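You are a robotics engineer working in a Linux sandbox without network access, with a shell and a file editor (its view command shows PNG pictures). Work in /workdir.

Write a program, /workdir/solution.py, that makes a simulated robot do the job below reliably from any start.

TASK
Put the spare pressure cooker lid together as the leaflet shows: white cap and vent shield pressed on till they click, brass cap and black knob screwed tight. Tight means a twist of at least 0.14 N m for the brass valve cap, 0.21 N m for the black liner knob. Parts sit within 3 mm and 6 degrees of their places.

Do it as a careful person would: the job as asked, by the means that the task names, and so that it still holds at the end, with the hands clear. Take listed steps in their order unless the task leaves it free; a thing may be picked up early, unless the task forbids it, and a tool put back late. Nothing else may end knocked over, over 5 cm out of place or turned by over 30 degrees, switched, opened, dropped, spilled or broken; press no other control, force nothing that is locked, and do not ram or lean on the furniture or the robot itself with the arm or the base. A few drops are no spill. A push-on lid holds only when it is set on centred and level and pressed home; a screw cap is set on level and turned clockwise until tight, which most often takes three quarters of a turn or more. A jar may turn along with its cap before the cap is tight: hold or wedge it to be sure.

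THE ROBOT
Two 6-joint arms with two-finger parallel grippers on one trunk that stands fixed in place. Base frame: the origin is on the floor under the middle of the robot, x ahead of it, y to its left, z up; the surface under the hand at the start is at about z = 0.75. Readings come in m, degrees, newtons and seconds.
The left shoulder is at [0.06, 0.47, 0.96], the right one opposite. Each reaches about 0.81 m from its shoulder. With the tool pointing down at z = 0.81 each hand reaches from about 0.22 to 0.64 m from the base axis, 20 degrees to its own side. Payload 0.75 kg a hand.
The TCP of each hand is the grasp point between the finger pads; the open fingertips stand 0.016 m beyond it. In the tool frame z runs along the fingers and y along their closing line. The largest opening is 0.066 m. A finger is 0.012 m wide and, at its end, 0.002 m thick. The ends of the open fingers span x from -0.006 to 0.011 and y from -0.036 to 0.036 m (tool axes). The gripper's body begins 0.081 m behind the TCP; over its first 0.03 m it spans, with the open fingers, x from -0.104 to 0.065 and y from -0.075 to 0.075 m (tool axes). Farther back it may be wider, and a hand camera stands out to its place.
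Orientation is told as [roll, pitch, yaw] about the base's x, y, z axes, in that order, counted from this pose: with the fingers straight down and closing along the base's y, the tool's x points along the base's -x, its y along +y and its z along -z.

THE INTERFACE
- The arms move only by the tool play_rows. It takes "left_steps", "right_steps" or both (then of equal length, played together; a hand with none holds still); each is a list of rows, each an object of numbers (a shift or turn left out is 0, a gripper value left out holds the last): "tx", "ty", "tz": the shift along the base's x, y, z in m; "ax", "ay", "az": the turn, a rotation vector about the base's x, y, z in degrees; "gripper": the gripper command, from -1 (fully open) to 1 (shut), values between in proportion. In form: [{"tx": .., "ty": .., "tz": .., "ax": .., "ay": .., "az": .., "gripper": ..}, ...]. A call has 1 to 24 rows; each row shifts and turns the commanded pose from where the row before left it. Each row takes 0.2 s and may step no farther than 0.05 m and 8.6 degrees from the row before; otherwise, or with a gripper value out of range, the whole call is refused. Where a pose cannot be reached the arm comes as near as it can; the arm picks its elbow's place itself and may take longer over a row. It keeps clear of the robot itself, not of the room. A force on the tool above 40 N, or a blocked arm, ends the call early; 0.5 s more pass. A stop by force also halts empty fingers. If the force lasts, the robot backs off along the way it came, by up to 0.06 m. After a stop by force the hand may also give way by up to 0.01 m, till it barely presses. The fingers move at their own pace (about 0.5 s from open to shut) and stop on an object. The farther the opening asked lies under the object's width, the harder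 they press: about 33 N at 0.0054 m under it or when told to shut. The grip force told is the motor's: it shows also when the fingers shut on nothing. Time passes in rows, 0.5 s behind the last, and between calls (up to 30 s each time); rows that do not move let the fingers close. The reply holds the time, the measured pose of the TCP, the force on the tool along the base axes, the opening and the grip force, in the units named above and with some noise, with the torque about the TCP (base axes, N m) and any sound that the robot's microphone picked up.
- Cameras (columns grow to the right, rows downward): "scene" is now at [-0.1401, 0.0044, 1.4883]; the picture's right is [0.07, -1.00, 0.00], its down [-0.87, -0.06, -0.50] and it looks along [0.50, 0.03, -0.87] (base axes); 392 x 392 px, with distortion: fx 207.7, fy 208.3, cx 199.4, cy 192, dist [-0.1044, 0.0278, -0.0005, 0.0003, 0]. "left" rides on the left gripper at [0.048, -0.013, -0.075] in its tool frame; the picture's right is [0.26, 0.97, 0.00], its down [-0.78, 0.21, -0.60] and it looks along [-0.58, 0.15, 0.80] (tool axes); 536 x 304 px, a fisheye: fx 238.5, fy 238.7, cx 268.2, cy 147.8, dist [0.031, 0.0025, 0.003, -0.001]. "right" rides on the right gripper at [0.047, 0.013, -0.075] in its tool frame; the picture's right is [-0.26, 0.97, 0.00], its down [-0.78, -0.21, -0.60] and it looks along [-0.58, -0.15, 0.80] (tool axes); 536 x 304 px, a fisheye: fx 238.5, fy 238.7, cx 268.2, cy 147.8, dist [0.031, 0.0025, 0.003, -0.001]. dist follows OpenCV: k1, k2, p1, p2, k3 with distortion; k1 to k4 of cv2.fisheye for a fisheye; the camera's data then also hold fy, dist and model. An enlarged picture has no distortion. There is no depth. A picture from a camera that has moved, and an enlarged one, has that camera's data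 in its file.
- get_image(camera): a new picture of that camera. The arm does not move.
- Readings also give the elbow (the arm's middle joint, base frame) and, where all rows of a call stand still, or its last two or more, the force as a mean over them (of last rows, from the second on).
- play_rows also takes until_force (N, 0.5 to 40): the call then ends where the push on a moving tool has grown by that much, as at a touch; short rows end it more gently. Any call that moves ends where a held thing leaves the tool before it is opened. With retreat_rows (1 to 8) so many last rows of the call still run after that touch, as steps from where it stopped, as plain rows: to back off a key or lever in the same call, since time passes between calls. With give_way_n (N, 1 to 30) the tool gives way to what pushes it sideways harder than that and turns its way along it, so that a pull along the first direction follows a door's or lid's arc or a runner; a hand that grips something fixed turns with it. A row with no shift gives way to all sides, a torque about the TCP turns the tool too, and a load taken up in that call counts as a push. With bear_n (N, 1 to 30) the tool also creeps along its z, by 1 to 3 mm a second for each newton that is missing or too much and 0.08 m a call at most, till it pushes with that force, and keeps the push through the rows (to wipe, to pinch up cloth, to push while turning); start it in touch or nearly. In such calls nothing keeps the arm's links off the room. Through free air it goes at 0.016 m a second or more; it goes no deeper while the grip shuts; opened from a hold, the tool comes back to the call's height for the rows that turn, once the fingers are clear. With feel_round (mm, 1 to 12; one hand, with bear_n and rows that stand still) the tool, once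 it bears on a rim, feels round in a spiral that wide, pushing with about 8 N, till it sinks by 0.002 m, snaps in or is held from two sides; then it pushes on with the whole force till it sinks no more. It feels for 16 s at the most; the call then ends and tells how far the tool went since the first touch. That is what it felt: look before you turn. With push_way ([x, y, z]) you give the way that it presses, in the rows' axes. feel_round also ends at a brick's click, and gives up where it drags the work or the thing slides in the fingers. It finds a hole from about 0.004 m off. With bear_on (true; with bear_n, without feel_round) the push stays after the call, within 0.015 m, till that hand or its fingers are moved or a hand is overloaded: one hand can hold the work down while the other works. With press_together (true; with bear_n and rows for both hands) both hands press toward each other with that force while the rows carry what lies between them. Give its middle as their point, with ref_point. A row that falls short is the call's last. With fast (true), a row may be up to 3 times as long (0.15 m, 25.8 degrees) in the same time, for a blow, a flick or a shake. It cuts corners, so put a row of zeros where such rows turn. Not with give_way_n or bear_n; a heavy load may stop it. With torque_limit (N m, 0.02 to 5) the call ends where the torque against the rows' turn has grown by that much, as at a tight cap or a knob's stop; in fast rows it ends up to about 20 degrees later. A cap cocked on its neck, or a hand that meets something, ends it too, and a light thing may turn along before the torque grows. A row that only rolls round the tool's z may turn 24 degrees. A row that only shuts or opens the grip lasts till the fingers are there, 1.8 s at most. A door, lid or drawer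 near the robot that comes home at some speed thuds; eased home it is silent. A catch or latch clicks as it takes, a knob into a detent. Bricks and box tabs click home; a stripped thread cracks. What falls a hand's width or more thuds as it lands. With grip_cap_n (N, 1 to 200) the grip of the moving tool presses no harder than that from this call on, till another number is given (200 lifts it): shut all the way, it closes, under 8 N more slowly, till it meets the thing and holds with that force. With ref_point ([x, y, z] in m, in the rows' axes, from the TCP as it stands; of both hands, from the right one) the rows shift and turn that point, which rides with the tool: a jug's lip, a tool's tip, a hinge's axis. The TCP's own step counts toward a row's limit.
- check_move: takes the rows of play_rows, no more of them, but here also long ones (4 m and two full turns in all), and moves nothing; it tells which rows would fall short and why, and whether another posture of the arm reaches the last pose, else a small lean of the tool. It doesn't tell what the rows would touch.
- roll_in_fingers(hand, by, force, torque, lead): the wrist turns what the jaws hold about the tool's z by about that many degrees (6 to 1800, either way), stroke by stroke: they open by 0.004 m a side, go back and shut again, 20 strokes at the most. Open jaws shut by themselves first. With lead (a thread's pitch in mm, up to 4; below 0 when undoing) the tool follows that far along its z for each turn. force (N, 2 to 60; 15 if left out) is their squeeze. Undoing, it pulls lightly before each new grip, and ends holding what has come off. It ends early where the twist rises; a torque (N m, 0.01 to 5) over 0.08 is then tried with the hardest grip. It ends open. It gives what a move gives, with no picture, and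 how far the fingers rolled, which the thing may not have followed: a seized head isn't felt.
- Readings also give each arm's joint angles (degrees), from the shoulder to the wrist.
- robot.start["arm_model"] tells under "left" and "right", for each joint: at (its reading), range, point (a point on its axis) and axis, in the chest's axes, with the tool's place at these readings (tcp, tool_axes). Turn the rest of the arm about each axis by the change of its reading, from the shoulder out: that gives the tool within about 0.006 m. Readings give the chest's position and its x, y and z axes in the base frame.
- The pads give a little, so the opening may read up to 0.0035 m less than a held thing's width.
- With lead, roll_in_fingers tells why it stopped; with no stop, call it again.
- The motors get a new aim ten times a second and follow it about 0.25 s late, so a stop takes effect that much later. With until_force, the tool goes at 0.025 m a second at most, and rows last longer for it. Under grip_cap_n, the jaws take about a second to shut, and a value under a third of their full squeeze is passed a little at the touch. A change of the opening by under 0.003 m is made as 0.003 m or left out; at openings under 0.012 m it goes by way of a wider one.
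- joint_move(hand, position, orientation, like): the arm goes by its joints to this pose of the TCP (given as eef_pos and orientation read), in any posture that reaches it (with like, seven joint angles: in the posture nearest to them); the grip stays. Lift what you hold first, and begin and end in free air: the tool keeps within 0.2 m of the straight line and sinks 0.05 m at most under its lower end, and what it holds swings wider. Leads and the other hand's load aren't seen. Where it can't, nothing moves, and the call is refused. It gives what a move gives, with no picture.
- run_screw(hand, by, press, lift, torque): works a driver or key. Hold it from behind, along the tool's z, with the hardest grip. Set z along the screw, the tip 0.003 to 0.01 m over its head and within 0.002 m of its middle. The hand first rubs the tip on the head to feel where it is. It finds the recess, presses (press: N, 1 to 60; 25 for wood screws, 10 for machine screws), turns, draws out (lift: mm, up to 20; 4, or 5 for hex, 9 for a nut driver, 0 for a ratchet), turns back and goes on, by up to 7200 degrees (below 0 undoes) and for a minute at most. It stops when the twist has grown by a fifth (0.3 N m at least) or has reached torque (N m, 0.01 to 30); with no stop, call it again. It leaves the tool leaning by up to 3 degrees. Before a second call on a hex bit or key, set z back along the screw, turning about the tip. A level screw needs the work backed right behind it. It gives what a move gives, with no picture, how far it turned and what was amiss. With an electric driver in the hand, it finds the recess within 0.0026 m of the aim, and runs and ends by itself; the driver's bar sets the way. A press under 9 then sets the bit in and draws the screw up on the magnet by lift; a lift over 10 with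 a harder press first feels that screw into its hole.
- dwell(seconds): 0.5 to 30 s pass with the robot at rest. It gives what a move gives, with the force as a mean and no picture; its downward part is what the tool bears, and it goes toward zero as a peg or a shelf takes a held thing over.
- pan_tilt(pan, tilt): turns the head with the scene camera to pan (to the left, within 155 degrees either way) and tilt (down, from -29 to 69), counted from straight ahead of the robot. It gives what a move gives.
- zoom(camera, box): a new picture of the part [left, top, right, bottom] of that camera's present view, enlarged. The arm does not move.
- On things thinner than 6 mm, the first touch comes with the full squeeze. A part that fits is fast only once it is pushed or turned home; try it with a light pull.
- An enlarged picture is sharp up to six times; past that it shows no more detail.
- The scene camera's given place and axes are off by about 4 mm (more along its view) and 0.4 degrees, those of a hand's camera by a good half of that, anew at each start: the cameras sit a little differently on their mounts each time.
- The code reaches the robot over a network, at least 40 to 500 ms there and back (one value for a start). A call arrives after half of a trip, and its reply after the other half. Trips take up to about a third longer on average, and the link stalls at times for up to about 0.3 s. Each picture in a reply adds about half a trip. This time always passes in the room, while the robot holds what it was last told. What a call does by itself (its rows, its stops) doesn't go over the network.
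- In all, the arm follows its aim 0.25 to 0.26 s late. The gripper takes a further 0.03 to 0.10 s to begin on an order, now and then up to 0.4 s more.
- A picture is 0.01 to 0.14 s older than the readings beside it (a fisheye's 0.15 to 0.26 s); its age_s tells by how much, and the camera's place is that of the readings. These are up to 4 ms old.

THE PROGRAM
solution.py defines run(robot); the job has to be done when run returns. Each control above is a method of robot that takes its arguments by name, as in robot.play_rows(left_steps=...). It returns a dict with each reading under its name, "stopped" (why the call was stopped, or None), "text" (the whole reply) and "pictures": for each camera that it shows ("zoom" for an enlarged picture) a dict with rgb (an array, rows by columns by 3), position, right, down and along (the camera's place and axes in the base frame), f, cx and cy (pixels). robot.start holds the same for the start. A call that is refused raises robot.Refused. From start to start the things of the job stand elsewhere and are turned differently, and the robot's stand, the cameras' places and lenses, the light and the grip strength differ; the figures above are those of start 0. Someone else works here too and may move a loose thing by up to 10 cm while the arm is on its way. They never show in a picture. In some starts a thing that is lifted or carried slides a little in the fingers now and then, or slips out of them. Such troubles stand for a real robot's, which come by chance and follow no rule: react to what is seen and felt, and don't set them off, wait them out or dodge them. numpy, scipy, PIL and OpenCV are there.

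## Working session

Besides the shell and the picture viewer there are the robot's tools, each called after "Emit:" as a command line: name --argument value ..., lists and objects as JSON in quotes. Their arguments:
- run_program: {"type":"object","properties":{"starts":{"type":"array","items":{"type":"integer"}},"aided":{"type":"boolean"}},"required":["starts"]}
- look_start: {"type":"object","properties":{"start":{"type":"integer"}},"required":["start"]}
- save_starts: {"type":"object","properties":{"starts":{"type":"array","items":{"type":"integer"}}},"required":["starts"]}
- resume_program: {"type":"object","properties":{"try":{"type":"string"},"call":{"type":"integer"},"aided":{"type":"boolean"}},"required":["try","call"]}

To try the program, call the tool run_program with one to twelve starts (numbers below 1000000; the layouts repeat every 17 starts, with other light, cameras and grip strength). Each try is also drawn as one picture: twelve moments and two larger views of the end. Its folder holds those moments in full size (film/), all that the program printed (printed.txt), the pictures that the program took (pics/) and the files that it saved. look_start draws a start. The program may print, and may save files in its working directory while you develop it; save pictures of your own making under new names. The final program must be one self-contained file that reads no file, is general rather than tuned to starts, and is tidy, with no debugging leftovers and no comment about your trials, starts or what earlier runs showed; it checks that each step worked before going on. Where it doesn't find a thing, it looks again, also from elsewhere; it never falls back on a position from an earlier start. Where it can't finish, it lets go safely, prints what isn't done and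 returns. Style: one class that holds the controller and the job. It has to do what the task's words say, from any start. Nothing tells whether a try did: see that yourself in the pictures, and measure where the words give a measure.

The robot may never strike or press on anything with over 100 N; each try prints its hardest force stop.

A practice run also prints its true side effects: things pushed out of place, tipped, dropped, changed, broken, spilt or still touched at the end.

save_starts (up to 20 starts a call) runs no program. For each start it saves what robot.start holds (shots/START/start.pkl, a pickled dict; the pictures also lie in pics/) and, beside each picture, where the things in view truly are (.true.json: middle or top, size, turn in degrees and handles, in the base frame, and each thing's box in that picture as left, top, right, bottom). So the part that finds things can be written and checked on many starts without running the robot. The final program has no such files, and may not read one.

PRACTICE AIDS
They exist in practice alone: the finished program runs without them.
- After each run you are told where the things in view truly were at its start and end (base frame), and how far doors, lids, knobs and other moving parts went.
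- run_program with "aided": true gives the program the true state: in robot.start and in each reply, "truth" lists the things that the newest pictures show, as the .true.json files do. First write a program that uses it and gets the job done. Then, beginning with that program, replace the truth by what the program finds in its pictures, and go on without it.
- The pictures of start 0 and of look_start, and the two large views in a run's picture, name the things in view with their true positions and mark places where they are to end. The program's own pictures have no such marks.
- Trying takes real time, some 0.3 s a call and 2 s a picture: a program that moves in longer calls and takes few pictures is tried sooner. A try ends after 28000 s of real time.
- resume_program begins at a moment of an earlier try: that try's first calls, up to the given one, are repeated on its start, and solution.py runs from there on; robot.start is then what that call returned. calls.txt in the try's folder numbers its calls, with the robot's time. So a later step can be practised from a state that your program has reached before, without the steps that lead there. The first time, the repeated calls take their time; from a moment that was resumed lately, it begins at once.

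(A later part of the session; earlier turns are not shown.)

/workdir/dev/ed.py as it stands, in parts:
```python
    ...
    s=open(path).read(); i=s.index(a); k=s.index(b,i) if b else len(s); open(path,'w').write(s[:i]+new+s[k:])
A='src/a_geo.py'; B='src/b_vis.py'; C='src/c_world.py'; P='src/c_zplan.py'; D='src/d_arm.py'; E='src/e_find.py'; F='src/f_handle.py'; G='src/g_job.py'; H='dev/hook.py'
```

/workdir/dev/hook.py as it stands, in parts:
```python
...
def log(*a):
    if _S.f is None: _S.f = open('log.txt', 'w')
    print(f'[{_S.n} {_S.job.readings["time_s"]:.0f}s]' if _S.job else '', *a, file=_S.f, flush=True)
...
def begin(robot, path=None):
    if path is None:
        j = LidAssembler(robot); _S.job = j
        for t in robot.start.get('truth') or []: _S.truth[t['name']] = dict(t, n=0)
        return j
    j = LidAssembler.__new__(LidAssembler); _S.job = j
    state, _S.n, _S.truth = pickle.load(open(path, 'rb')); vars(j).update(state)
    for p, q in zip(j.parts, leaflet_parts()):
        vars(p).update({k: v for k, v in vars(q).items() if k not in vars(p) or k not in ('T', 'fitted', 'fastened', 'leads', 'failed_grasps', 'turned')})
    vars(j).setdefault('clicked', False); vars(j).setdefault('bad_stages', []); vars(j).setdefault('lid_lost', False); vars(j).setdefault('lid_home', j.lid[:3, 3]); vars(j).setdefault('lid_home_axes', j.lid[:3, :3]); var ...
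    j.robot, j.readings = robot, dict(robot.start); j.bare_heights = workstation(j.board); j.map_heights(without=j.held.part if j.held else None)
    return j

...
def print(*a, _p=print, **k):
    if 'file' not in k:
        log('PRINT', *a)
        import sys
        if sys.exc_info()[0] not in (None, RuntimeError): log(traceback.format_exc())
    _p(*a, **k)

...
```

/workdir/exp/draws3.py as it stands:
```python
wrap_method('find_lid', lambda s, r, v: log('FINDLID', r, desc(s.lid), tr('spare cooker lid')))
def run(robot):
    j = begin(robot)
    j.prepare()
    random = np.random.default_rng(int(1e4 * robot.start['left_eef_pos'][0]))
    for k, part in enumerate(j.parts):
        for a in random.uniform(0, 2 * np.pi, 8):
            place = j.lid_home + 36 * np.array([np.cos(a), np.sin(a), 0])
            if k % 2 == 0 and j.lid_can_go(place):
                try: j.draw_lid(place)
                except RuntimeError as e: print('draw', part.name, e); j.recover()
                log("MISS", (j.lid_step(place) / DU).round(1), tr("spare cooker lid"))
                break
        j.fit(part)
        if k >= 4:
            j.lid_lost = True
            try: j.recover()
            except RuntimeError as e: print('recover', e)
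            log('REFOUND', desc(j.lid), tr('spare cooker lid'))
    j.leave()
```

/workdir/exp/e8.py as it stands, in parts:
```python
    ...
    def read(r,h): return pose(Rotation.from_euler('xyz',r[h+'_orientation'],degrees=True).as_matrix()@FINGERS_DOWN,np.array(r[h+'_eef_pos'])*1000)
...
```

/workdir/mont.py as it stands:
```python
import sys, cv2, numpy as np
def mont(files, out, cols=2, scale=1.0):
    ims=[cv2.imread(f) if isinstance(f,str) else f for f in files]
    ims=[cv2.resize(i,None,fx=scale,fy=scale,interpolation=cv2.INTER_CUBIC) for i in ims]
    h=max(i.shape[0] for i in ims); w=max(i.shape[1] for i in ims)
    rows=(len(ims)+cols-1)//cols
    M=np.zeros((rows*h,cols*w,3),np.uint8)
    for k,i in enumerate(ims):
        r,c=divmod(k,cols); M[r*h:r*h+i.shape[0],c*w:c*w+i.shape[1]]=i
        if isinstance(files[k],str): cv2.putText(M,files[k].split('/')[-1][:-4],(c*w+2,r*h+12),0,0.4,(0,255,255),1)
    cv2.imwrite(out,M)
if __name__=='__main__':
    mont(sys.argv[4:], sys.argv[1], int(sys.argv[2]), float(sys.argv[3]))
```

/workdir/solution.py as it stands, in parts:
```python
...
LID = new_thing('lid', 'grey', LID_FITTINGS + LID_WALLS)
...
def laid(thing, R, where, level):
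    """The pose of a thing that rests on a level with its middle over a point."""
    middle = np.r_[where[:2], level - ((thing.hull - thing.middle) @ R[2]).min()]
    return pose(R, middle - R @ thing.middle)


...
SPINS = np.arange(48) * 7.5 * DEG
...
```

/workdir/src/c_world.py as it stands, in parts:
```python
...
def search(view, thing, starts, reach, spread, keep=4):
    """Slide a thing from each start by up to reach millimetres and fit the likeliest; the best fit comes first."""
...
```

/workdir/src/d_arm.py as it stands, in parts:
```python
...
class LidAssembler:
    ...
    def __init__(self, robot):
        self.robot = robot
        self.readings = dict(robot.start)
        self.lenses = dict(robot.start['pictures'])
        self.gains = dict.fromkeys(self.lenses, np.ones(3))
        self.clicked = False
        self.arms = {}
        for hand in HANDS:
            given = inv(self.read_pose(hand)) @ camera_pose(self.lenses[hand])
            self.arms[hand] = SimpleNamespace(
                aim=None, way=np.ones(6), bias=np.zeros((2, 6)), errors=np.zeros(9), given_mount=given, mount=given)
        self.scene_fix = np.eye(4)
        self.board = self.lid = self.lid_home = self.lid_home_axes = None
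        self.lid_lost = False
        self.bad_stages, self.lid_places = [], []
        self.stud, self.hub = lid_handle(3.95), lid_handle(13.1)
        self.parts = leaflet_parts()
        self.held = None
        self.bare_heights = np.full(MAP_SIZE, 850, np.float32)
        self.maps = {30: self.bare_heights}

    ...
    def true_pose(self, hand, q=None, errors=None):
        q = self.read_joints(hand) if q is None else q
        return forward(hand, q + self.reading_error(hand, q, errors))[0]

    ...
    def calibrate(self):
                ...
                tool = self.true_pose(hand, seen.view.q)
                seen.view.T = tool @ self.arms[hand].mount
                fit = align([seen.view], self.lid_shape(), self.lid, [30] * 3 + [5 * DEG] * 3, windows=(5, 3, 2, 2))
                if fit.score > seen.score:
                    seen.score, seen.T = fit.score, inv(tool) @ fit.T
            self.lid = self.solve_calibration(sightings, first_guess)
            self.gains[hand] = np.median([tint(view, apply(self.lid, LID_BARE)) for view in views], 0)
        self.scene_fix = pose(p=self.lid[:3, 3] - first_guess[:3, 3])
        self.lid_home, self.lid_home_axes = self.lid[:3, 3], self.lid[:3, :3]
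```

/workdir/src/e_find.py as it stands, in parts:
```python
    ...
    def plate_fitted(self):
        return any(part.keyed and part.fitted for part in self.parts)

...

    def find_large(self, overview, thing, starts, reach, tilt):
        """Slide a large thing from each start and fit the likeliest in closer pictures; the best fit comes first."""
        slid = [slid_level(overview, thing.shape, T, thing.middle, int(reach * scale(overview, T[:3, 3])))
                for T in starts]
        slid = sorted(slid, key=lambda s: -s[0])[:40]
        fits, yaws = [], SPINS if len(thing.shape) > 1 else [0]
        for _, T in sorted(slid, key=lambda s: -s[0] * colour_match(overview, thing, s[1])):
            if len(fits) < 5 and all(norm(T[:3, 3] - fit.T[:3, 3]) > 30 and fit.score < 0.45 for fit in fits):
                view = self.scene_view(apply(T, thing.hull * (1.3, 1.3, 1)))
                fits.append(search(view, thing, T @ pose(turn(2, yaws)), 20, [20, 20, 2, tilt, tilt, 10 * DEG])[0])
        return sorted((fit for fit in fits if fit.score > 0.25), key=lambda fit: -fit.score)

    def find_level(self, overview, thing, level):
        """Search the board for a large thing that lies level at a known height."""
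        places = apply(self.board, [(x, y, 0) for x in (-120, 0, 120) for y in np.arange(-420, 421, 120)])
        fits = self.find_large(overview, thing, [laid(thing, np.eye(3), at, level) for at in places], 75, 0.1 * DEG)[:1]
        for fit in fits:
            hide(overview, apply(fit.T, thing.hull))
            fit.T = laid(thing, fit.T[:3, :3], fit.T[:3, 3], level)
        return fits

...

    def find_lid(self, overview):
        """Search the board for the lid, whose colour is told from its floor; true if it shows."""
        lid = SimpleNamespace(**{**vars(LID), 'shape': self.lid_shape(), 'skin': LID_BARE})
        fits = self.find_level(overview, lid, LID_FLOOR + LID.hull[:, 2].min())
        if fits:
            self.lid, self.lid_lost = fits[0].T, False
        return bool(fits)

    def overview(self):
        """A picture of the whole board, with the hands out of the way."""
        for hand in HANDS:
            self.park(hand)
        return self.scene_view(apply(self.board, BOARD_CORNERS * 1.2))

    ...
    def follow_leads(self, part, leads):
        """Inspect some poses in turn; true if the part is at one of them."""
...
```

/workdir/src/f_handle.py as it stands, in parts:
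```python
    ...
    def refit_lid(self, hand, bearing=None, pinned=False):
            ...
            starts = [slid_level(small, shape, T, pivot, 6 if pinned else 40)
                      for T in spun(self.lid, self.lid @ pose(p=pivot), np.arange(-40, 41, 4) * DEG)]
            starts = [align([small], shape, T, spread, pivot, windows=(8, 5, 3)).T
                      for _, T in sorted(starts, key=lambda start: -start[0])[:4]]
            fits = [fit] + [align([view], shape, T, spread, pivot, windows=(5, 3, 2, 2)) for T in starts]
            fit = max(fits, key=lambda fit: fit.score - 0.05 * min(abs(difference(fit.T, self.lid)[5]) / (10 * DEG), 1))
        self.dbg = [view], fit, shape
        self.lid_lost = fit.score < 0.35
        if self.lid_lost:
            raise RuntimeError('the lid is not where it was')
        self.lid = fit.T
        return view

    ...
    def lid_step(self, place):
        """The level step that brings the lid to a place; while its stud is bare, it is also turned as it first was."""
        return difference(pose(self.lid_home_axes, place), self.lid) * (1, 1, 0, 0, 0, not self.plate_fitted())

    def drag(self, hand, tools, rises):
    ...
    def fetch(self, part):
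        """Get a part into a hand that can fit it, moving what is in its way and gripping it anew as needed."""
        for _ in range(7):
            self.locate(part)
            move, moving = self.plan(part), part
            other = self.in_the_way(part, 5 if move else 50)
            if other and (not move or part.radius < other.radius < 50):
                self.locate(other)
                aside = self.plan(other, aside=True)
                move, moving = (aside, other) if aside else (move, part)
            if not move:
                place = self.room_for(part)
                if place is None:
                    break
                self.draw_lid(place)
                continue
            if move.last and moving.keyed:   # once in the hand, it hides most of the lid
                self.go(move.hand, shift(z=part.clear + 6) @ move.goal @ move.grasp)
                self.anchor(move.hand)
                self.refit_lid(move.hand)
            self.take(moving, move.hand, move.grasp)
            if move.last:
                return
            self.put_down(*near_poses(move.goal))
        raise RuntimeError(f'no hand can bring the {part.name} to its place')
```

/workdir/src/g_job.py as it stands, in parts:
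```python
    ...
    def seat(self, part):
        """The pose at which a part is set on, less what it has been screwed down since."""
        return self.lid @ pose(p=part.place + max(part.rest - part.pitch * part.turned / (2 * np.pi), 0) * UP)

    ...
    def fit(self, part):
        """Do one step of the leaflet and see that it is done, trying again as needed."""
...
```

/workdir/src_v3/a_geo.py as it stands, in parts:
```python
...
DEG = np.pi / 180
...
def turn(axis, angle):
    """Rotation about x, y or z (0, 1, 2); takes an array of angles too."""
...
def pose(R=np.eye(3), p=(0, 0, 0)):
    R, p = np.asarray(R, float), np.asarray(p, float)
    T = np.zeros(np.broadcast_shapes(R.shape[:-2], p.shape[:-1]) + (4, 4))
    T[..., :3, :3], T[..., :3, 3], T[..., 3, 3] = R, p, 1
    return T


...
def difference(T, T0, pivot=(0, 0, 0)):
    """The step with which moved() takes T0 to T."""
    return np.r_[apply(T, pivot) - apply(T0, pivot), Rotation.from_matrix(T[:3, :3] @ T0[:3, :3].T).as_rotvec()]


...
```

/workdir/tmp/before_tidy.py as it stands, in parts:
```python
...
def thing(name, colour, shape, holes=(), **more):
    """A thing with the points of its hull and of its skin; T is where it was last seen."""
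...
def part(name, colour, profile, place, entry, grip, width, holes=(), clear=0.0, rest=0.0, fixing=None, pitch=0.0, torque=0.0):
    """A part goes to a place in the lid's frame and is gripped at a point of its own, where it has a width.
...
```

View /workdir/tmp/m.jpg

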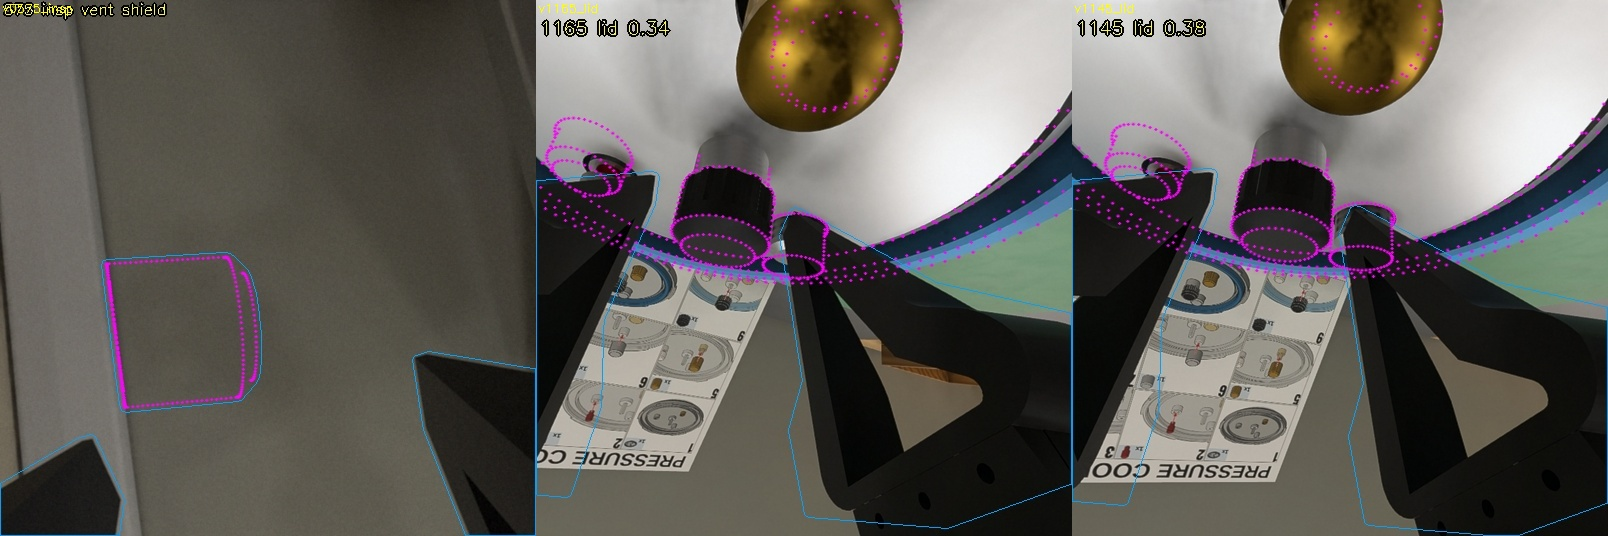

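```bash
cd /workdir && sed -n 2p runs/062_start2021/log.txt | cut -c330-900; sed -n 3,14p runs/062_start2021/log.txt | cut -c1-200; grep -n "def search" -A32 src/b_vis.py; grep -n "def rated" -A10 src/b_vis.py;  grep -n "def align" -A45 src/b_vis.py; grep -n "def colour_match" -A16 src/b_vis.py
```

```text
, ('vent shield', [(0.75, array([ 428., -193.,  774.])), (0.57, array([526., 128., 775.]))]), ('black knob', [(0.81, array([ 355., -190.,  760.])), (0.8, array([ 355., -190.,  760.]))])]
[60 141s] calib [542.   24.5 796. ] lean 0.0 az 0 yaw -0.5 (truth [538.  30. 797.] tilt 0 yaw -90.0 @60) [ 0.09 -0.21 -0.55 -1.73 -1.99  0.4   0.51  0.53  0.59] [-0.91 -0.52  0.09  0.51  0.45  1.73  0
[63 151s]  board [564.9  23.7 761.9] lean 0.0 az -129 yaw 0.3
[63 151s] inspect brass cap True [ 360.8 -267.4  764.1] lean 89.6 (truth [ 360. -264.  763.] tilt 90 yaw -84.0 @63)
[66 161s] inspect vent shield False (truth [ 452. -268.  774.] tilt 0 yaw -37.0 @66)
[70 174s] inspect vent shield False (truth [ 452. -268.  774.] tilt 0 yaw -37.0 @70)
[79 202s]  board [564.9  23.7 761.9] lean 0.0 az -129 yaw 0.3
[79 202s] inspect vent shield True [ 735.9 -625.7  763.4] lean 90.1 (truth [ 452. -268.  774.] tilt 0 yaw -37.0 @79)
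[82 211s]  board [565.9  23.8 761.9] lean 0.0 az -129 yaw 0.3
[82 211s] inspect black knob True [ 356.2 -190.4  760.9] lean 0.2 (truth [ 354. -187.  760.] tilt 0 yaw 62.0 @82)
[85 220s]  board [565.9  23.8 761.9] lean 0.0 az -129 yaw 0.3
[85 220s] inspect red float True [377.1 -77.1 762. ] lean 0.2 (truth [374. -76. 762.] tilt 0 yaw 112.0 @85)
[88 228s]  board [568.9  23.8 761.9] lean 0.0 az -129 yaw 0.3
194:def align(views, shape, T, spread, pivot=(0, 0, 0), prior=None, windows=(6, 4, 2.5, 2)):
195-    """Fit the pose of a shape to edges; spread tells how far the six parts of its step from prior may go."""
196-    prior = T if prior is None else prior
197-    stiffness = np.diag(np.asarray(spread, float) ** -2.0)
198-    no_fit = SimpleNamespace(T=T, score=0.0, seen=0.0)
199-    for window in windows:
200-        found, total = [], 0
201-        for view in views:
202-            centre = apply(T, pivot)
203-            points, pixels, normals = traced(view, shape, T, 4 / scale(view, centre))
204-            ok = shown(view, pixels)
205-            total += len(ok)
206-            if ok.sum() > 5:
207-                points, pixels, normals = points[ok], pixels[ok], normals[ok]
208-                G = np.stack([((project(view, points + 0.01 * e) - pixels) * normals).sum(1) * 100
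209-                              for e in np.eye(3)], 1)
210-                found.append((np.c_[G, np.cross(points - centre, G)], *nearest_edges(view, pixels, normals, window)))
211-        if not found:
212-            return no_fit
213-        J, offset, good = (np.concatenate(column) for column in zip(*found))
214-        off_prior, step = difference(T, prior, pivot), np.zeros(6)
215-        for _ in range(6):
216-            weight = 0.5 * good / (1 + ((offset - J @ step) / (0.3 * window)) ** 2) ** 2
217-            information = J.T @ (J * weight[:, None])
218-            step = np.linalg.solve(information + stiffness, J.T @ (weight * offset) - stiffness @ off_prior)
219-        T = moved(T, step, pivot)
220-    support = good * np.exp(-((offset - J @ step) / 1.2) ** 2)
221-    return SimpleNamespace(T=T, score=support.mean(), seen=len(good) / total)
222-
223-
224-def edge_maps(view):
225-    """For eight directions, how much more edge there is at a pixel than round it."""
226-    if view.maps is None:
227-        view.maps = []
228-        for c, s in zip(np.cos(np.arange(8) * np.pi / 8), np.sin(np.arange(8) * np.pi / 8)):
229-            edge = strength(norm(view.gx * c + view.gy * s, axis=2), 0.85 * norm(view.gx * s - view.gy * c, axis=2))
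230-            edge = edge.astype(np.float32) * (view.hidden == 0)
231-            view.maps.append(cv2.GaussianBlur(edge, (0, 0), 1.2) - 0.7 * cv2.GaussianBlur(edge, (0, 0), 5))
232-    return view.maps
233-
234-
235-def slide(view, shape, T, pivot, radius):
236-    """Slide an outline over the picture by up to radius pixels: its best fit and where the pivot then shows."""
237-    centre = apply(T, pivot)
238-    _, pixels, normals = traced(view, shape, T, 2.5 / scale(view, centre))
239-    directions = np.round(np.arctan2(normals[:, 1], normals[:, 0]) / (np.pi / 8)).astype(int) % 8
```

```bash
cd /workdir && python3 - <<'E'
import glob,re,numpy as np
# how often is a part found at another than the first lead, and false positives
fp=[];n=0
for f in sorted(glob.glob('runs/0[3-6]*/log.txt')):
    for l in open(f):
        m=re.search(r'inspect (.*?) True \[(.*?)\] lean \S+ \(truth \[(.*?)\].*@(\d+)',l)
        if m:
            a=np.array(m[2].split(),float); b=np.array(m[3].split(),float); n+=1
            k=int(l[1:].split()[0])
            if np.linalg.norm((a-b)[:2])>25 : fp.append((f,l.strip()[:150]))
print(n,len(fp))
for x in fp: print(x)
E
```

```text
1693 3
('runs/039_start105/log.txt', '[72 172s] inspect vent shield True [545.5 -95.  815.4] lean 157.1 (truth [ 443. -368.  774.] tilt 0 yaw 8.0 @72)')
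('runs/062_start2021/log.txt', '[79 202s] inspect vent shield True [ 735.9 -625.7  763.4] lean 90.1 (truth [ 452. -268.  774.] tilt 0 yaw -37.0 @79)')
('runs/062_start2021/log.txt', '[575 1192s] inspect vent shield True [ 762.  -676.4  762.9] lean 90.2 (truth [ 452. -268.  774.] tilt 0 yaw -37.0 @575)')
```

```bash
cd /workdir && sed -n 245,262p src/b_vis.py; grep -n "def search" -A28 src/c_world.py; grep -n "^SPINS" src/*.py; grep -n "def laid" -A8 src/*.py; grep -n "^LID = " -B2 -A8 src/c_world.py; grep -n "\.leads" src/*.py
```

```text
    v, u = np.unravel_index(votes.argmax(), votes.shape)
    return votes.max() / len(pixels), project(view, centre) + (u - radius, v - radius)


def slid_level(view, shape, T, pivot, radius):
    """The score and the pose of slide() for a thing that keeps its height."""
    score, pixel = slide(view, shape, T, pivot, radius)
    centre = apply(T, pivot)
    return score, pose(p=on_level(view, pixel, centre[2]) - centre) @ T


def slid_round(view, shape, T, pivot, radius):
    """The score and the pose of slide() for a camera that may be turned."""
    score, pixel = slide(view, shape, T, pivot, radius)
    eye = view.T[:3, 3]
    return score, pose(swing(unit(apply(T, pivot) - eye), sight(view, pixel)), eye) @ pose(p=-eye) @ T
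209:def search(view, thing, starts, reach, spread, keep=4):
210-    """Slide a thing from each start by up to reach millimetres and fit the likeliest; the best fit comes first."""
211-    size = scale(view, apply(starts[0], thing.middle))
212-    coarse = shrunk(view, (90 if thing.radius > 50 else 36) / norm([thing.radius, thing.height / 2]) / size)
213-    radius = int(reach * size * coarse.f / view.f) + 2
214-    slid = [slid_level(coarse, thing.shape, T, thing.middle, radius) for T in starts]
215-    slid = sorted(slid, key=lambda s: -s[0])[:3 * keep]
216-    slid = sorted(slid, key=lambda s: -s[0] * colour_match(coarse, thing, s[1]))[:keep]
217-    fits = [rated([coarse], thing, T, spread, windows=(4, 2.5, 2)) for _, T in slid]
218-    fine = shrunk(view, 5 / size)
219-    if fine.f > coarse.f:
220-        fits = [rated([fine], thing, fit.T, spread, T, (4, 2.5, 2)) for fit, (_, T) in zip(fits, slid)]
221-    return sorted(fits, key=lambda fit: -fit.score)
222-
223-
224-def alignment(part, T, other):
225-    """The cosine between a part's axes at two poses; the plunger's outline is much the same either way round."""
226-    cosine = T[:3, 2] @ other[:3, 2]
227-    return abs(cosine) if part.name == 'plunger' else cosine
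228-
229-
230-def spring_side(view, plunger, T):
231-    """Above zero where the fine dashes of the plunger's spring lie on the half that a pose takes for the upper one."""
232-    eye = apply(inv(T), view.T[:3, 3])
233-    a, z = np.meshgrid(np.arctan2(eye[1], eye[0]) + np.linspace(-0.9, 0.9, 60), np.arange(2.5, 23.55, 0.1))
234-    pixels = project(view, apply(T, np.dstack([plunger.radius * np.cos(a), plunger.radius * np.sin(a), z])))
235-    wall = sample(view.smooth, pixels)
236-    fine = cv2.GaussianBlur(wall, (0, 0), 1.5) - cv2.GaussianBlur(wall, (0, 0), 1.5, sigmaY=6)
237-    fine = (norm(fine, axis=2) * shown(view, pixels)) ** 2
src/c_zplan.py:5:SPINS = np.arange(48) * 7.5 * DEG
src/c_world.py:143:def laid(thing, R, where, level):
src/c_world.py-144-    """The pose of a thing that rests on a level with its middle over a point."""
src/c_world.py-145-    middle = np.r_[where[:2], level - ((thing.hull - thing.middle) @ R[2]).min()]
src/c_world.py-146-    return pose(R, middle - R @ thing.middle)
src/c_world.py-147-
src/c_world.py-148-
src/c_world.py-149-def attitudes(leans, headings):
src/c_world.py-150-    return [turn(2, heading) @ turn(1, angle * DEG) for angle in leans
src/c_world.py-151-            for heading in np.arange(headings if angle % 180 else 1) * 2 * np.pi / headings]
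70-
71-
72:LID = new_thing('lid', 'grey', LID_FITTINGS + LID_WALLS)
73-LID_SKIN = surface(LID.shape + LID_BULK, 0.8)
74-LID_BARE = np.array([(r * np.cos(a), r * np.sin(a), 0) for r in (25, 80) for a in range(44)])
75-LID_RIM = np.array([point for point in surface(LID_BULK, None) if point[2] > -5])
76-
77-
78-def new_part(name, colour, profile, place, entry, grip, width, holes=(), clear=0.0, rest=0.0,
79-             fixing=None, pitch=0.0, torque=0.0):
80-    """A part goes to a place in the lid's frame and is gripped at a point of its own, where it has a width.
src/e_find.py:112:            part.leads = [fit for fit, _ in sorted(leads, key=lambda lead: -lead[0].score) if fit.score > 0.1]
src/e_find.py:113:            for view in views if part.leads else ():
src/e_find.py:114:                hide(view, apply(part.leads[0].T, part.hull), 0)
src/e_find.py:229:        part.leads, tried = [], []
src/e_find.py:254:                found = self.follow_leads(part, [fit.T for fit in part.leads[:2] if fit.score > 0.3])
src/e_find.py:262:        if self.follow_leads(part, [part.T] * (part.T is not None) + [fit.T for fit in part.leads[:3]]):
src/e_find.py:267:                part.leads = self.find_fallen(overview, part)
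src/e_find.py:270:            if self.follow_leads(part, [fit.T for fit in part.leads[:6]]):
src/e_find.py:284:        ring.leads = self.find_level(overview, ring, BOARD_TOP)
src/e_find.py:287:        plate.leads = self.find_level(overview, plate, BOARD_TOP)
src/e_find.py:289:            part.T = part.leads[0].T if part.large and part.leads else None
src/e_find.py:298:            for fit in part.leads:
src/e_find.py:300:            part.T = part.leads[0].T if part.leads else None
```

```bash
cd /workdir && cp -r src src_bak8 && grep -n "arctan2" src/*.py | cut -c1-170; grep -n "def lean" -B1 -A5 src/a_geo.py
```

```text
src/a_geo.py:62:    return Rotation.from_rotvec(unit(axis) * np.arctan2(norm(axis), np.dot(a, b))).as_matrix()
src/a_geo.py:102:    waist = np.arctan2(wrist[..., 1], wrist[..., 0])
src/a_geo.py:103:    shoulder = np.arctan2(UPPER_ARM[2], UPPER_ARM[0]) - rise - at_shoulder
src/a_geo.py:106:    return np.stack([waist, shoulder, np.pi / 2 - shoulder + at_wrist - rise, np.arctan2(M[..., 1, 0], -M[..., 2, 0]),
src/a_geo.py:107:                     np.arccos(np.clip(M[..., 0, 0], -1, 1)), np.arctan2(M[..., 0, 1], M[..., 0, 2])], -1)
src/b_vis.py:57:                    a = np.arctan2(e[1], e[0]) + side * np.arccos(graze)
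src/b_vis.py:239:    directions = np.round(np.arctan2(normals[:, 1], normals[:, 0]) / (np.pi / 8)).astype(int) % 8
src/c_world.py:233:    a, z = np.meshgrid(np.arctan2(eye[1], eye[0]) + np.linspace(-0.9, 0.9, 60), np.arange(2.5, 23.55, 0.1))
src/c_zplan.py:80:        T = T @ pose(turn(2, np.arctan2(-T[2, 1], -T[2, 0])))
src/d_arm.py:262:        bearing = np.arctan2(*(self.lid[:2, 3] - SHOULDER[hand][:2])[::-1])
src/d_arm.py:320:        yaw = np.arctan2(self.lid[1, 0], self.lid[0, 0])
src/g_job.py:105:        part.turned -= np.arctan2(*(self.true_pose(hand) @ inv(tool))[1::-1, 0])
src/g_job.py:135:        spin = np.arctan2(*(self.true_pose(hand) @ inv(grasp))[1::-1, 0])
64-
65:def lean(T):
66-    """Angle between the z axis of a pose and the vertical."""
67-    return np.arccos(np.clip(T[..., 2, 2], -1, 1))
68-
69-
70-def tool_axes(heading, tilt):
```

```bash
cd /workdir && python3 - <<'E'
def sub(p,old,new):
    p='src/'+p; s=open(p).read(); assert s.count(old)==1,(p,old,s.count(old)); open(p,'w').write(s.replace(old,new))
sub('a_geo.py','''    return np.arccos(np.clip(T[..., 2, 2], -1, 1))

''','''    return np.arccos(np.clip(T[..., 2, 2], -1, 1))


def yaw_of(T):
    """Angle by which a pose is turned about the vertical."""
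    return np.arctan2(T[1, 0], T[0, 0])

''')
sub('d_arm.py','''        yaw = np.arctan2(self.lid[1, 0], self.lid[0, 0])
        start = np.r_[self.arms['left'].errors, self.arms['right'].errors, self.lid[:2, 3], yaw]
''','''        start = np.r_[self.arms['left'].errors, self.arms['right'].errors, self.lid[:2, 3], yaw_of(self.lid)]
''')
sub('d_arm.py','self.lid_home = self.lid_home_axes = None','self.lid_home = self.lid_home_yaw = None')
sub('d_arm.py','self.lid_home, self.lid_home_axes = self.lid[:3, 3], self.lid[:3, :3]','self.lid_home, self.lid_home_yaw = self.lid[:3, 3], yaw_of(self.lid)')
sub('g_job.py','np.arctan2(*(self.true_pose(hand) @ inv(tool))[1::-1, 0])','yaw_of(self.true_pose(hand) @ inv(tool))')
sub('g_job.py','''        spin = np.arctan2(*(self.true_pose(hand) @ inv(grasp))[1::-1, 0])
        part.T = pose(turn(2, spin), self.seat(part)[:3, 3])
''','''        part.T = pose(turn(2, yaw_of(self.true_pose(hand) @ inv(grasp))), self.seat(part)[:3, 3])
''')
sub('g_job.py','''        if self.lid_lost:
            self.find_lid(self.overview())
''','''        if self.lid_lost:   # with parts on, it looks much the same after a third of a turn
            self.find_lid(self.overview(), self.lid_home_yaw + np.linspace(-45, 45, 13) * DEG)
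''')
sub('f_handle.py','''        return difference(pose(self.lid_home_axes, place), self.lid) * (1, 1, 0, 0, 0, not self.plate_fitted())
''','''        goal = pose(turn(2, self.lid_home_yaw), place)
        return difference(goal, self.lid) * (1, 1, 0, 0, 0, not self.plate_fitted())
''')
sub('f_handle.py','''                if place is None:
                    break
''','''                if place is None:   # something else may have been taken for it, so it is to be sought anew
                    part.T = None
                    break
''')
sub('e_find.py','def find_large(self, overview, thing, starts, reach, tilt):','def find_large(self, overview, thing, starts, reach, tilt, yaws=SPINS):')
sub('e_find.py','fits, yaws = [], SPINS if len(thing.shape) > 1 else [0]','fits, yaws = [], yaws if len(thing.shape) > 1 else [0]')
sub('e_find.py','def find_level(self, overview, thing, level):','def find_level(self, overview, thing, level, yaws=SPINS):')
sub('e_find.py','''        fits = self.find_large(overview, thing, [laid(thing, np.eye(3), at, level) for at in places], 75, 0.1 * DEG)[:1]
''','''        starts = [laid(thing, np.eye(3), at, level) for at in places]
        fits = self.find_large(overview, thing, starts, 75, 0.1 * DEG, yaws)[:1]
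''')
sub('e_find.py','def find_lid(self, overview):','def find_lid(self, overview, yaws=SPINS):')
sub('e_find.py','LID_FLOOR + LID.hull[:, 2].min())','LID_FLOOR + LID.hull[:, 2].min(), yaws)')
sub('e_find.py','''        if self.follow_leads(part, [part.T] * (part.T is not None) + [fit.T for fit in part.leads[:3]]):
''','''        if part.T is not None and self.follow_leads(part, [part.T]):
''')
E
sed -i "s/vars(j).setdefault('lid_home_axes', j.lid\[:3, :3\])/vars(j).setdefault('lid_home_yaw', yaw_of(j.lid))/" dev/hook.py
sed -i 's/lambda s, r, v: log/lambda s, r, *v: log/' exp/draws3.py
./build.sh; python3 tmp/lint.py; sed -n '/def follow_leads/,/def survey/p' solution.py
```

```text
unused method __init__
unused run
attrs never read []
2075 lines; longest [120, 120, 120, 120, 120] over 120: 0
['        """Let each hand look at the lid from several postures, to learn how its readings differ from the truth."""']
    def follow_leads(self, part, leads):
        """Inspect some poses in turn; true if the part is at one of them."""
        part.leads, tried = [], []
        for lead in leads:
            if all(norm(apply(lead, part.middle) - other) > 20 for other in tried):
                tried.append(apply(lead, part.middle))
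                self.map_heights()
                if self.inspect(part, lead):
                    return True
        part.T = None
        return False

    def sweep(self, part, start):
        """Search outward from a point with the hands' cameras; true if the part is found."""
        unseen = apply(self.board, [(x, y, 40) for x in range(-340, 161, 25) for y in range(-600, 551, 25)])
        unseen[:, 2] = [self.level_at(at) + 6 for at in unseen]
        for _ in range(24):
            at = unseen[norm(unseen - start, axis=1).argmin()]
            unseen = unseen[norm(unseen - at, axis=1) > (90 if part.large else 30)]
            if part.large:
                found = self.follow_leads(part, [laid(part, np.eye(3), at, self.level_at(at))])
            else:
                hand = self.look_at(at, 150)
                if hand:
                    view = self.hand_view(hand, ball(at, 170))
                    unseen = unseen[~shown(view, project(view, unseen)) | self.under_lid(unseen, view.T[:3, 3])]
                    self.find_small([part], [view])
                found = self.follow_leads(part, [fit.T for fit in part.leads[:2] if fit.score > 0.3])
            if found or not len(unseen):
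                return found
        return False

    def locate(self, part, sweep=True):
        """Find a part with a hand's camera: where it was last seen, where the head finds a lead, or else anywhere."""
        last_seen = self.lid[:3, 3] if part.T is None else part.T[:3, 3]
        if part.T is not None and self.follow_leads(part, [part.T]):
            return True
        for _ in range(2):
            overview = self.overview()
            if part.large:
                part.leads = self.find_fallen(overview, part)
            else:
                self.find_small([part], self.head_views())
            if self.follow_leads(part, [fit.T for fit in part.leads[:6]]):
                return True
        if sweep and not self.sweep(part, last_seen):
            raise RuntimeError(f'the {part.name} is not to be found')

    def survey(self, pan, tilt):
```

```bash
cd /workdir && python3 - <<'E'
import glob,re
n=0;hits=[]
for f in sorted(glob.glob('runs/0[3-6]*/log.txt')):
    L=[l for l in open(f) if re.search(r'\] (inspect|leads|SURVEYED)',l)]
    if not any('SURVEYED' in l for l in L): continue
    n+=1
    L=L[:[i for i,l in enumerate(L) if 'SURVEYED' in l][0]]
    seq={}
    s=''
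    for l in L[1:]:
        m=re.search(r'inspect (.*?) (True|False)',l)
        s+= ' | leads' if not m else f' | {m[1]} {m[2][0]}'
    if ' F' in s: hits.append((f,s))
print(n,len(hits))
for f,s in hits: print(f[5:-8], re.sub(r'\| [a-z ]+ T ','',s+' ',count=0) if 0 else s)
E
```

```text
113 44
031_start7  | brass cap T | black knob T | white cap F | white cap T | vent shield T | plunger T | red float T
033_start68  | black knob F | black knob F | leads | black knob T | vent shield T | plunger T | brass cap T | white cap T | red float T
033_start69  | black knob T | plunger T | vent shield T | white cap F | white cap T | red float T | brass cap T
033_start75  | brass cap T | black knob T | white cap F | white cap F | white cap T | vent shield T | plunger T | red float T
033_start76  | black knob T | brass cap F | leads | brass cap T | white cap F | white cap T | vent shield F | vent shield T | plunger T | red float T
033_start80  | black knob F | black knob F | leads | black knob F | black knob F | leads | black knob F | black knob F | vent shield T | white cap F | white cap T | plunger T | brass cap T | red float T
035_start76  | black knob T | brass cap T | white cap F | white cap T | vent shield F | vent shield F | leads | vent shield T | plunger T | red float T
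035_start84  | black knob T | brass cap T | plunger T | vent shield F | vent shield T | red float T | white cap T
035_start93  | black knob T | brass cap T | vent shield F | vent shield F | vent shield F | leads | vent shield F | vent shield T | plunger T | white cap T | red float T
039_start105  | plunger T | vent shield F | vent shield T | brass cap T | red float T | black knob T | white cap T
039_start109  | brass cap T | black knob F | black knob F | leads | black knob T | white cap F | white cap T | vent shield T | plunger T | red float T
039_start116  | brass cap T | black knob T | vent shield T | plunger T | white cap T | red float F | leads | red float T
039_start118  | black knob T | brass cap T | plunger T | vent shield F | vent shield T | red float T | white cap T
041_start120  | black knob T | plunger T | vent shield T | white cap F | white cap T | red float T | brass cap T
041_start126  | brass cap T | black knob T | white cap F | white cap T | vent shield T | plunger T | red float T
041_start129  | black knob T | vent shield T | red float T | plunger T | brass cap T | white cap F | white cap T
041_start132  | vent shield F | vent shield F | vent shield F | leads | vent shield T | brass cap T | black knob T | plunger T | red float T | white cap T
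041_start135  | black knob T | brass cap T | plunger T | vent shield F | vent shield T | red float T | white cap T
043_start138  | black knob F | black knob F | leads | black knob T | vent shield T | plunger T | brass cap T | red float T | white cap T
043_start139  | plunger T | vent shield F | vent shield F | vent shield F | leads | vent shield T | brass cap T | white cap F | white cap T | red float T | black knob T
043_start143  | brass cap T | black knob T | white cap F | white cap T | vent shield T | plunger T | red float T
044_start160  | brass cap F | brass cap F | leads | brass cap T | black knob T | vent shield T | white cap T | plunger T | red float T
048_start1028  | black knob T | brass cap T | vent shield T | white cap T | red float F | leads | red float F | leads | red float F | plunger T
050_start171  | black knob T | plunger T | vent shield T | white cap F | white cap T | red float T | brass cap F | brass cap F | leads | brass cap T
053_start186  | black knob T | brass cap T | plunger T | vent shield F | vent shield T | red float T | white cap T
053_start188  | black knob T | plunger T | vent shield T | white cap F | white cap T | red float T | brass cap T
056_start2011  | brass cap T | black knob T | vent shield T | white cap F | white cap F | white cap T | plunger T | red float T
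057_start2011  | brass cap T | black knob T | vent shield T | white cap F | white cap F | white cap T | plunger T | red float T
057_start2013  | brass cap T | black knob T | white cap F | white cap T | vent shield T | plunger T | red float T
058_start2011  | brass cap T | black knob T | vent shield T | white cap F | white cap T | plunger T | red float T
058_start2013  | brass cap T | black knob T | white cap F | white cap T | vent shield T | plunger T | red float T
058_start2014  | black knob T | brass cap T | vent shield T | white cap F | white cap F | white cap T | plunger T | red float T
059_start2011  | brass cap T | black knob T | vent shield T | white cap F | white cap T | plunger T | red float T
059_start2013  | brass cap T | black knob T | white cap F | white cap T | vent shield T | plunger T | red float T
059_start2014  | black knob T | brass cap T | vent shield T | white cap F | white cap F | white cap T | plunger T | red float T
060_start2011  | brass cap T | black knob T | vent shield T | white cap F | white cap T | plunger T | red float T
061_start2011  | brass cap T | black knob T | vent shield T | white cap F | white cap F | white cap F | leads | white cap F | white cap F | white cap F | white cap F | white cap T | plunger T | red float T
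061_start2013  | brass cap T | black knob T | white cap F | white cap T | vent shield T | plunger T | red float T
061_start2019  | vent shield T | brass cap T | black knob F | black knob F | leads | black knob T | plunger T | red float T | white cap T
062_start2011  | brass cap T | white cap F | white cap F | white cap F | leads | white cap F | white cap F | white cap F | white cap F | white cap F | white cap F | leads | white cap F | white cap F | white cap T | black knob T | vent shield T | plunger T | red float T
062_start2013  | brass cap T | black knob T | white cap F | white cap T | vent shield T | plunger T | red float T
062_start2018  | black knob T | vent shield T | plunger T | brass cap F | leads | brass cap T | white cap T | red float T
062_start2021  | brass cap T | vent shield F | vent shield F | vent shield T | black knob T | red float T | plunger T | white cap T
062_start2022  | black knob F | black knob T | brass cap T | plunger T | vent shield F | vent shield F | vent shield T | red float T | white cap T
```

```bash
cd /workdir && python3 - <<'E'
def sub(p,old,new):
    p='src/'+p; s=open(p).read(); assert s.count(old)==1,(p,old,s.count(old)); open(p,'w').write(s.replace(old,new))
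sub('e_find.py','''        if part.T is not None and self.follow_leads(part, [part.T]):
''','''        if self.follow_leads(part, [part.T] * (part.T is not None) + [fit.T for fit in part.leads[:3]]):
''')
E
grep "white cap" runs/062_start2011/log.txt | head -20 | sed 's/.*(.white cap/white cap/' | cut -c1-200; cd runs/062_start2011; python3 ../../mont.py ../../tmp/m.jpg 6 0.55 $(ls v0*_insp.jpg | head -14 | tail -13)
```

```text
white cap', [(0.78, array([ 434., -307.,  772.])), (0.71, array([ 517., -167.,  806.]))]), ('plunger', [(0.83, array([369., -83., 763.])), (0.79, array([369., -82., 763.]))]), ('brass cap', [(0.83, ar
[67 160s] inspect white cap False (truth [413. 113. 769.] tilt 0 yaw -38.0 @67)
[71 170s] inspect white cap False (truth [413. 113. 769.] tilt 0 yaw -38.0 @71)
[73 174s] inspect white cap False (truth [413. 113. 769.] tilt 0 yaw -38.0 @73)
white cap', [(0.89, array([ 429., -309.,  772.])), (0.71, array([ 510., -168.,  806.]))])]
[86 191s] inspect white cap False (truth [413. 113. 769.] tilt 0 yaw -38.0 @86)
[90 201s] inspect white cap False (truth [413. 113. 769.] tilt 0 yaw -38.0 @90)
[92 205s] inspect white cap False (truth [413. 113. 769.] tilt 0 yaw -38.0 @92)
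[94 211s] inspect white cap False (truth [441. 163. 769.] tilt 0 yaw -30.0 @94)
[101 232s] inspect white cap False (truth [441. 163. 769.] tilt 0 yaw -30.0 @101)
[109 258s] inspect white cap False (truth [441. 163. 769.] tilt 0 yaw -30.0 @109)
white cap', [(0.89, array([ 429., -309.,  772.])), (0.71, array([ 510., -168.,  806.]))])]
[123 277s] inspect white cap False (truth [441. 163. 769.] tilt 0 yaw -30.0 @123)
[128 289s] inspect white cap False (truth [441. 163. 769.] tilt 0 yaw -30.0 @128)
[136 312s] inspect white cap True [438.5 161.3 769.7] lean 0.5 (truth [441. 163. 769.] tilt 0 yaw -30.0 @136)
[234 501s] inspect white cap True [438.4 161.5 769.5] lean 0.4 (truth [441. 163. 769.] tilt 0 yaw -30.0 @234)
[234 501s] PLAN white cap left stage pitch 5 q pick [-39.  38.  89.  -0.  48.  -1.] put [-68.  45.  77.   6.  56. -71.] [270.  -0. 750.] lean 0.0 az 180 yaw 37.5
[262 550s] inspect white cap True [270.8  -0.8 759.6] lean 0.4 (truth [273.   0. 757.] tilt 0 yaw 9.0 @262)
[262 550s] PLAN white cap right last pitch 25 q pick [ 57.  41.  90.  33.  42. -86.] put [35. 44. 69. -2. 42.  4.] [ 564.8 -117.3  817.5] lean 0.3 az -138 yaw -87.3
[308 628s] SITS white cap 0.4 score 0.74 col 1.00 [ 0.2 -0.3  0.4  0.1 -0.2  0. ] (truth [ 569. -117.  823.] tilt 0 yaw -78.0 @308) (truth [536. -72. 797.] tilt 0 yaw -87.0 @308)
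```

View /workdir/tmp/m.jpg

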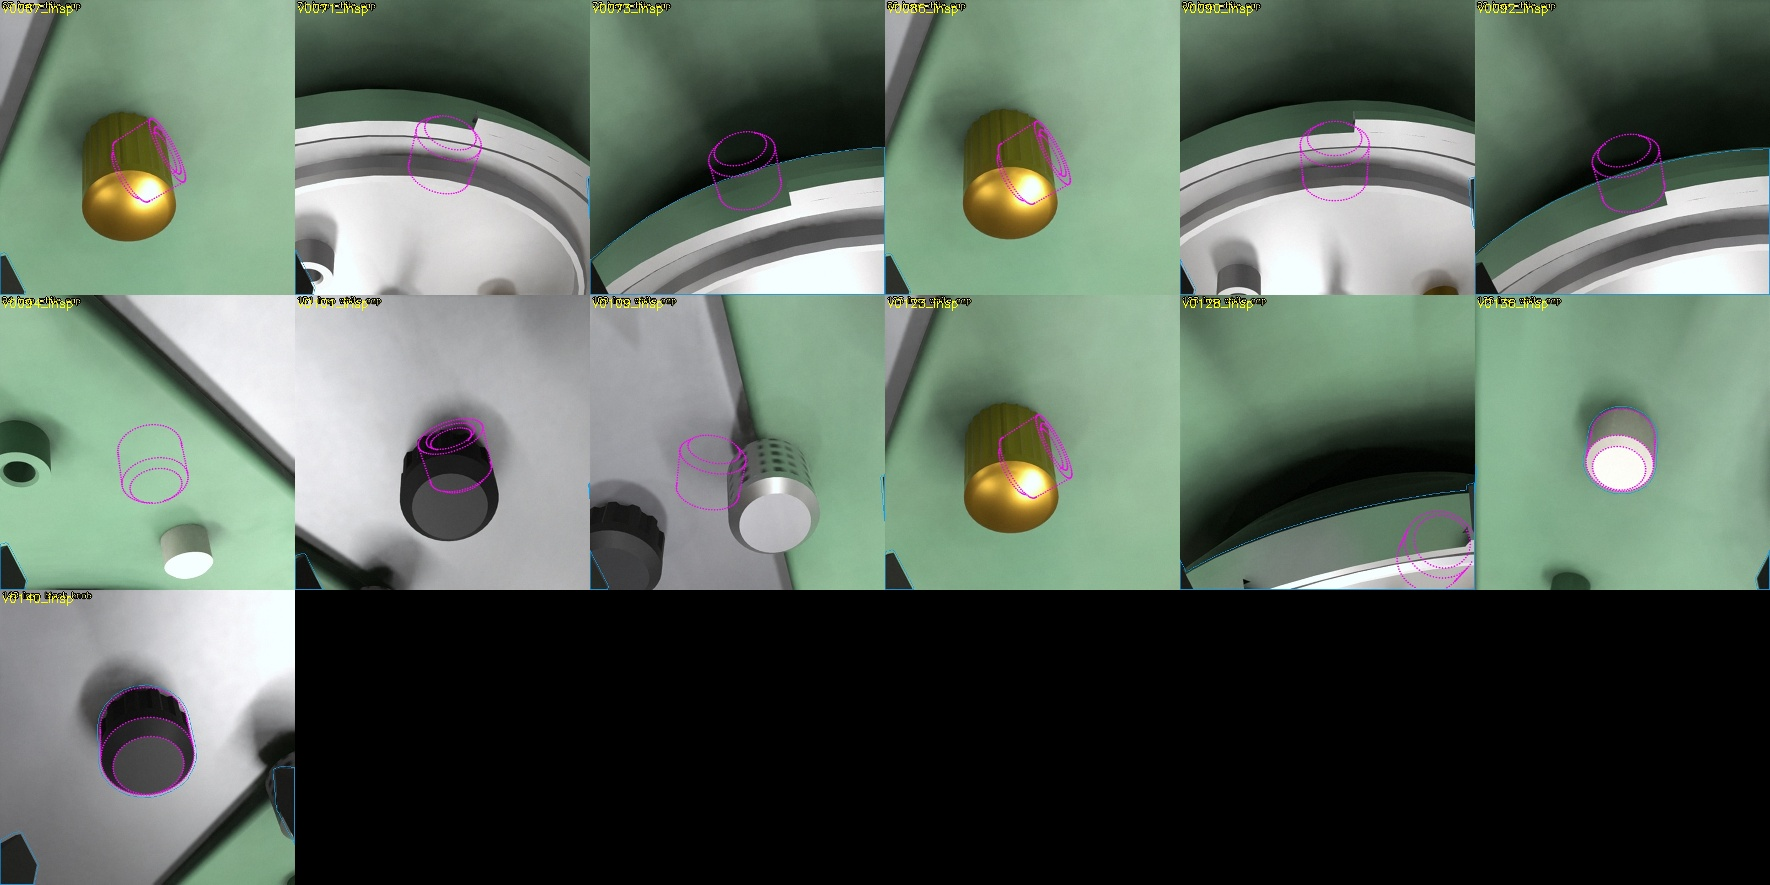

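```bash
cd /workdir && ls runs/062_start2022/*.pkl runs/062_start2021/*.pkl; grep -n "FITTED" runs/062_start2022/log.txt
```

```text
runs/062_start2021/state103.pkl
runs/062_start2021/state1219.pkl
runs/062_start2021/state179.pkl
runs/062_start2021/state239.pkl
runs/062_start2021/state355.pkl
runs/062_start2021/state533.pkl
runs/062_start2021/state667.pkl
runs/062_start2021/state722.pkl
runs/062_start2021/state861.pkl
runs/062_start2021/state900.pkl
runs/062_start2022/state107.pkl
runs/062_start2022/state178.pkl
runs/062_start2022/state221.pkl
runs/062_start2022/state300.pkl
runs/062_start2022/state444.pkl
runs/062_start2022/state559.pkl
runs/062_start2022/state614.pkl
runs/062_start2022/state722.pkl
runs/062_start2022/state964.pkl
77:[178 350s] FITTED red float real 250
110:[221 409s] FITTED white cap real 305
173:[300 519s] FITTED plunger real 396
282:[444 773s] FITTED brass cap real 613
367:[559 968s] FITTED vent shield real 766
396:[614 1064s] FITTED sealing ring real 839
455:[722 1274s] FITTED liner plate real 1039
637:[964 1780s] FITTED black knob real 1567
```

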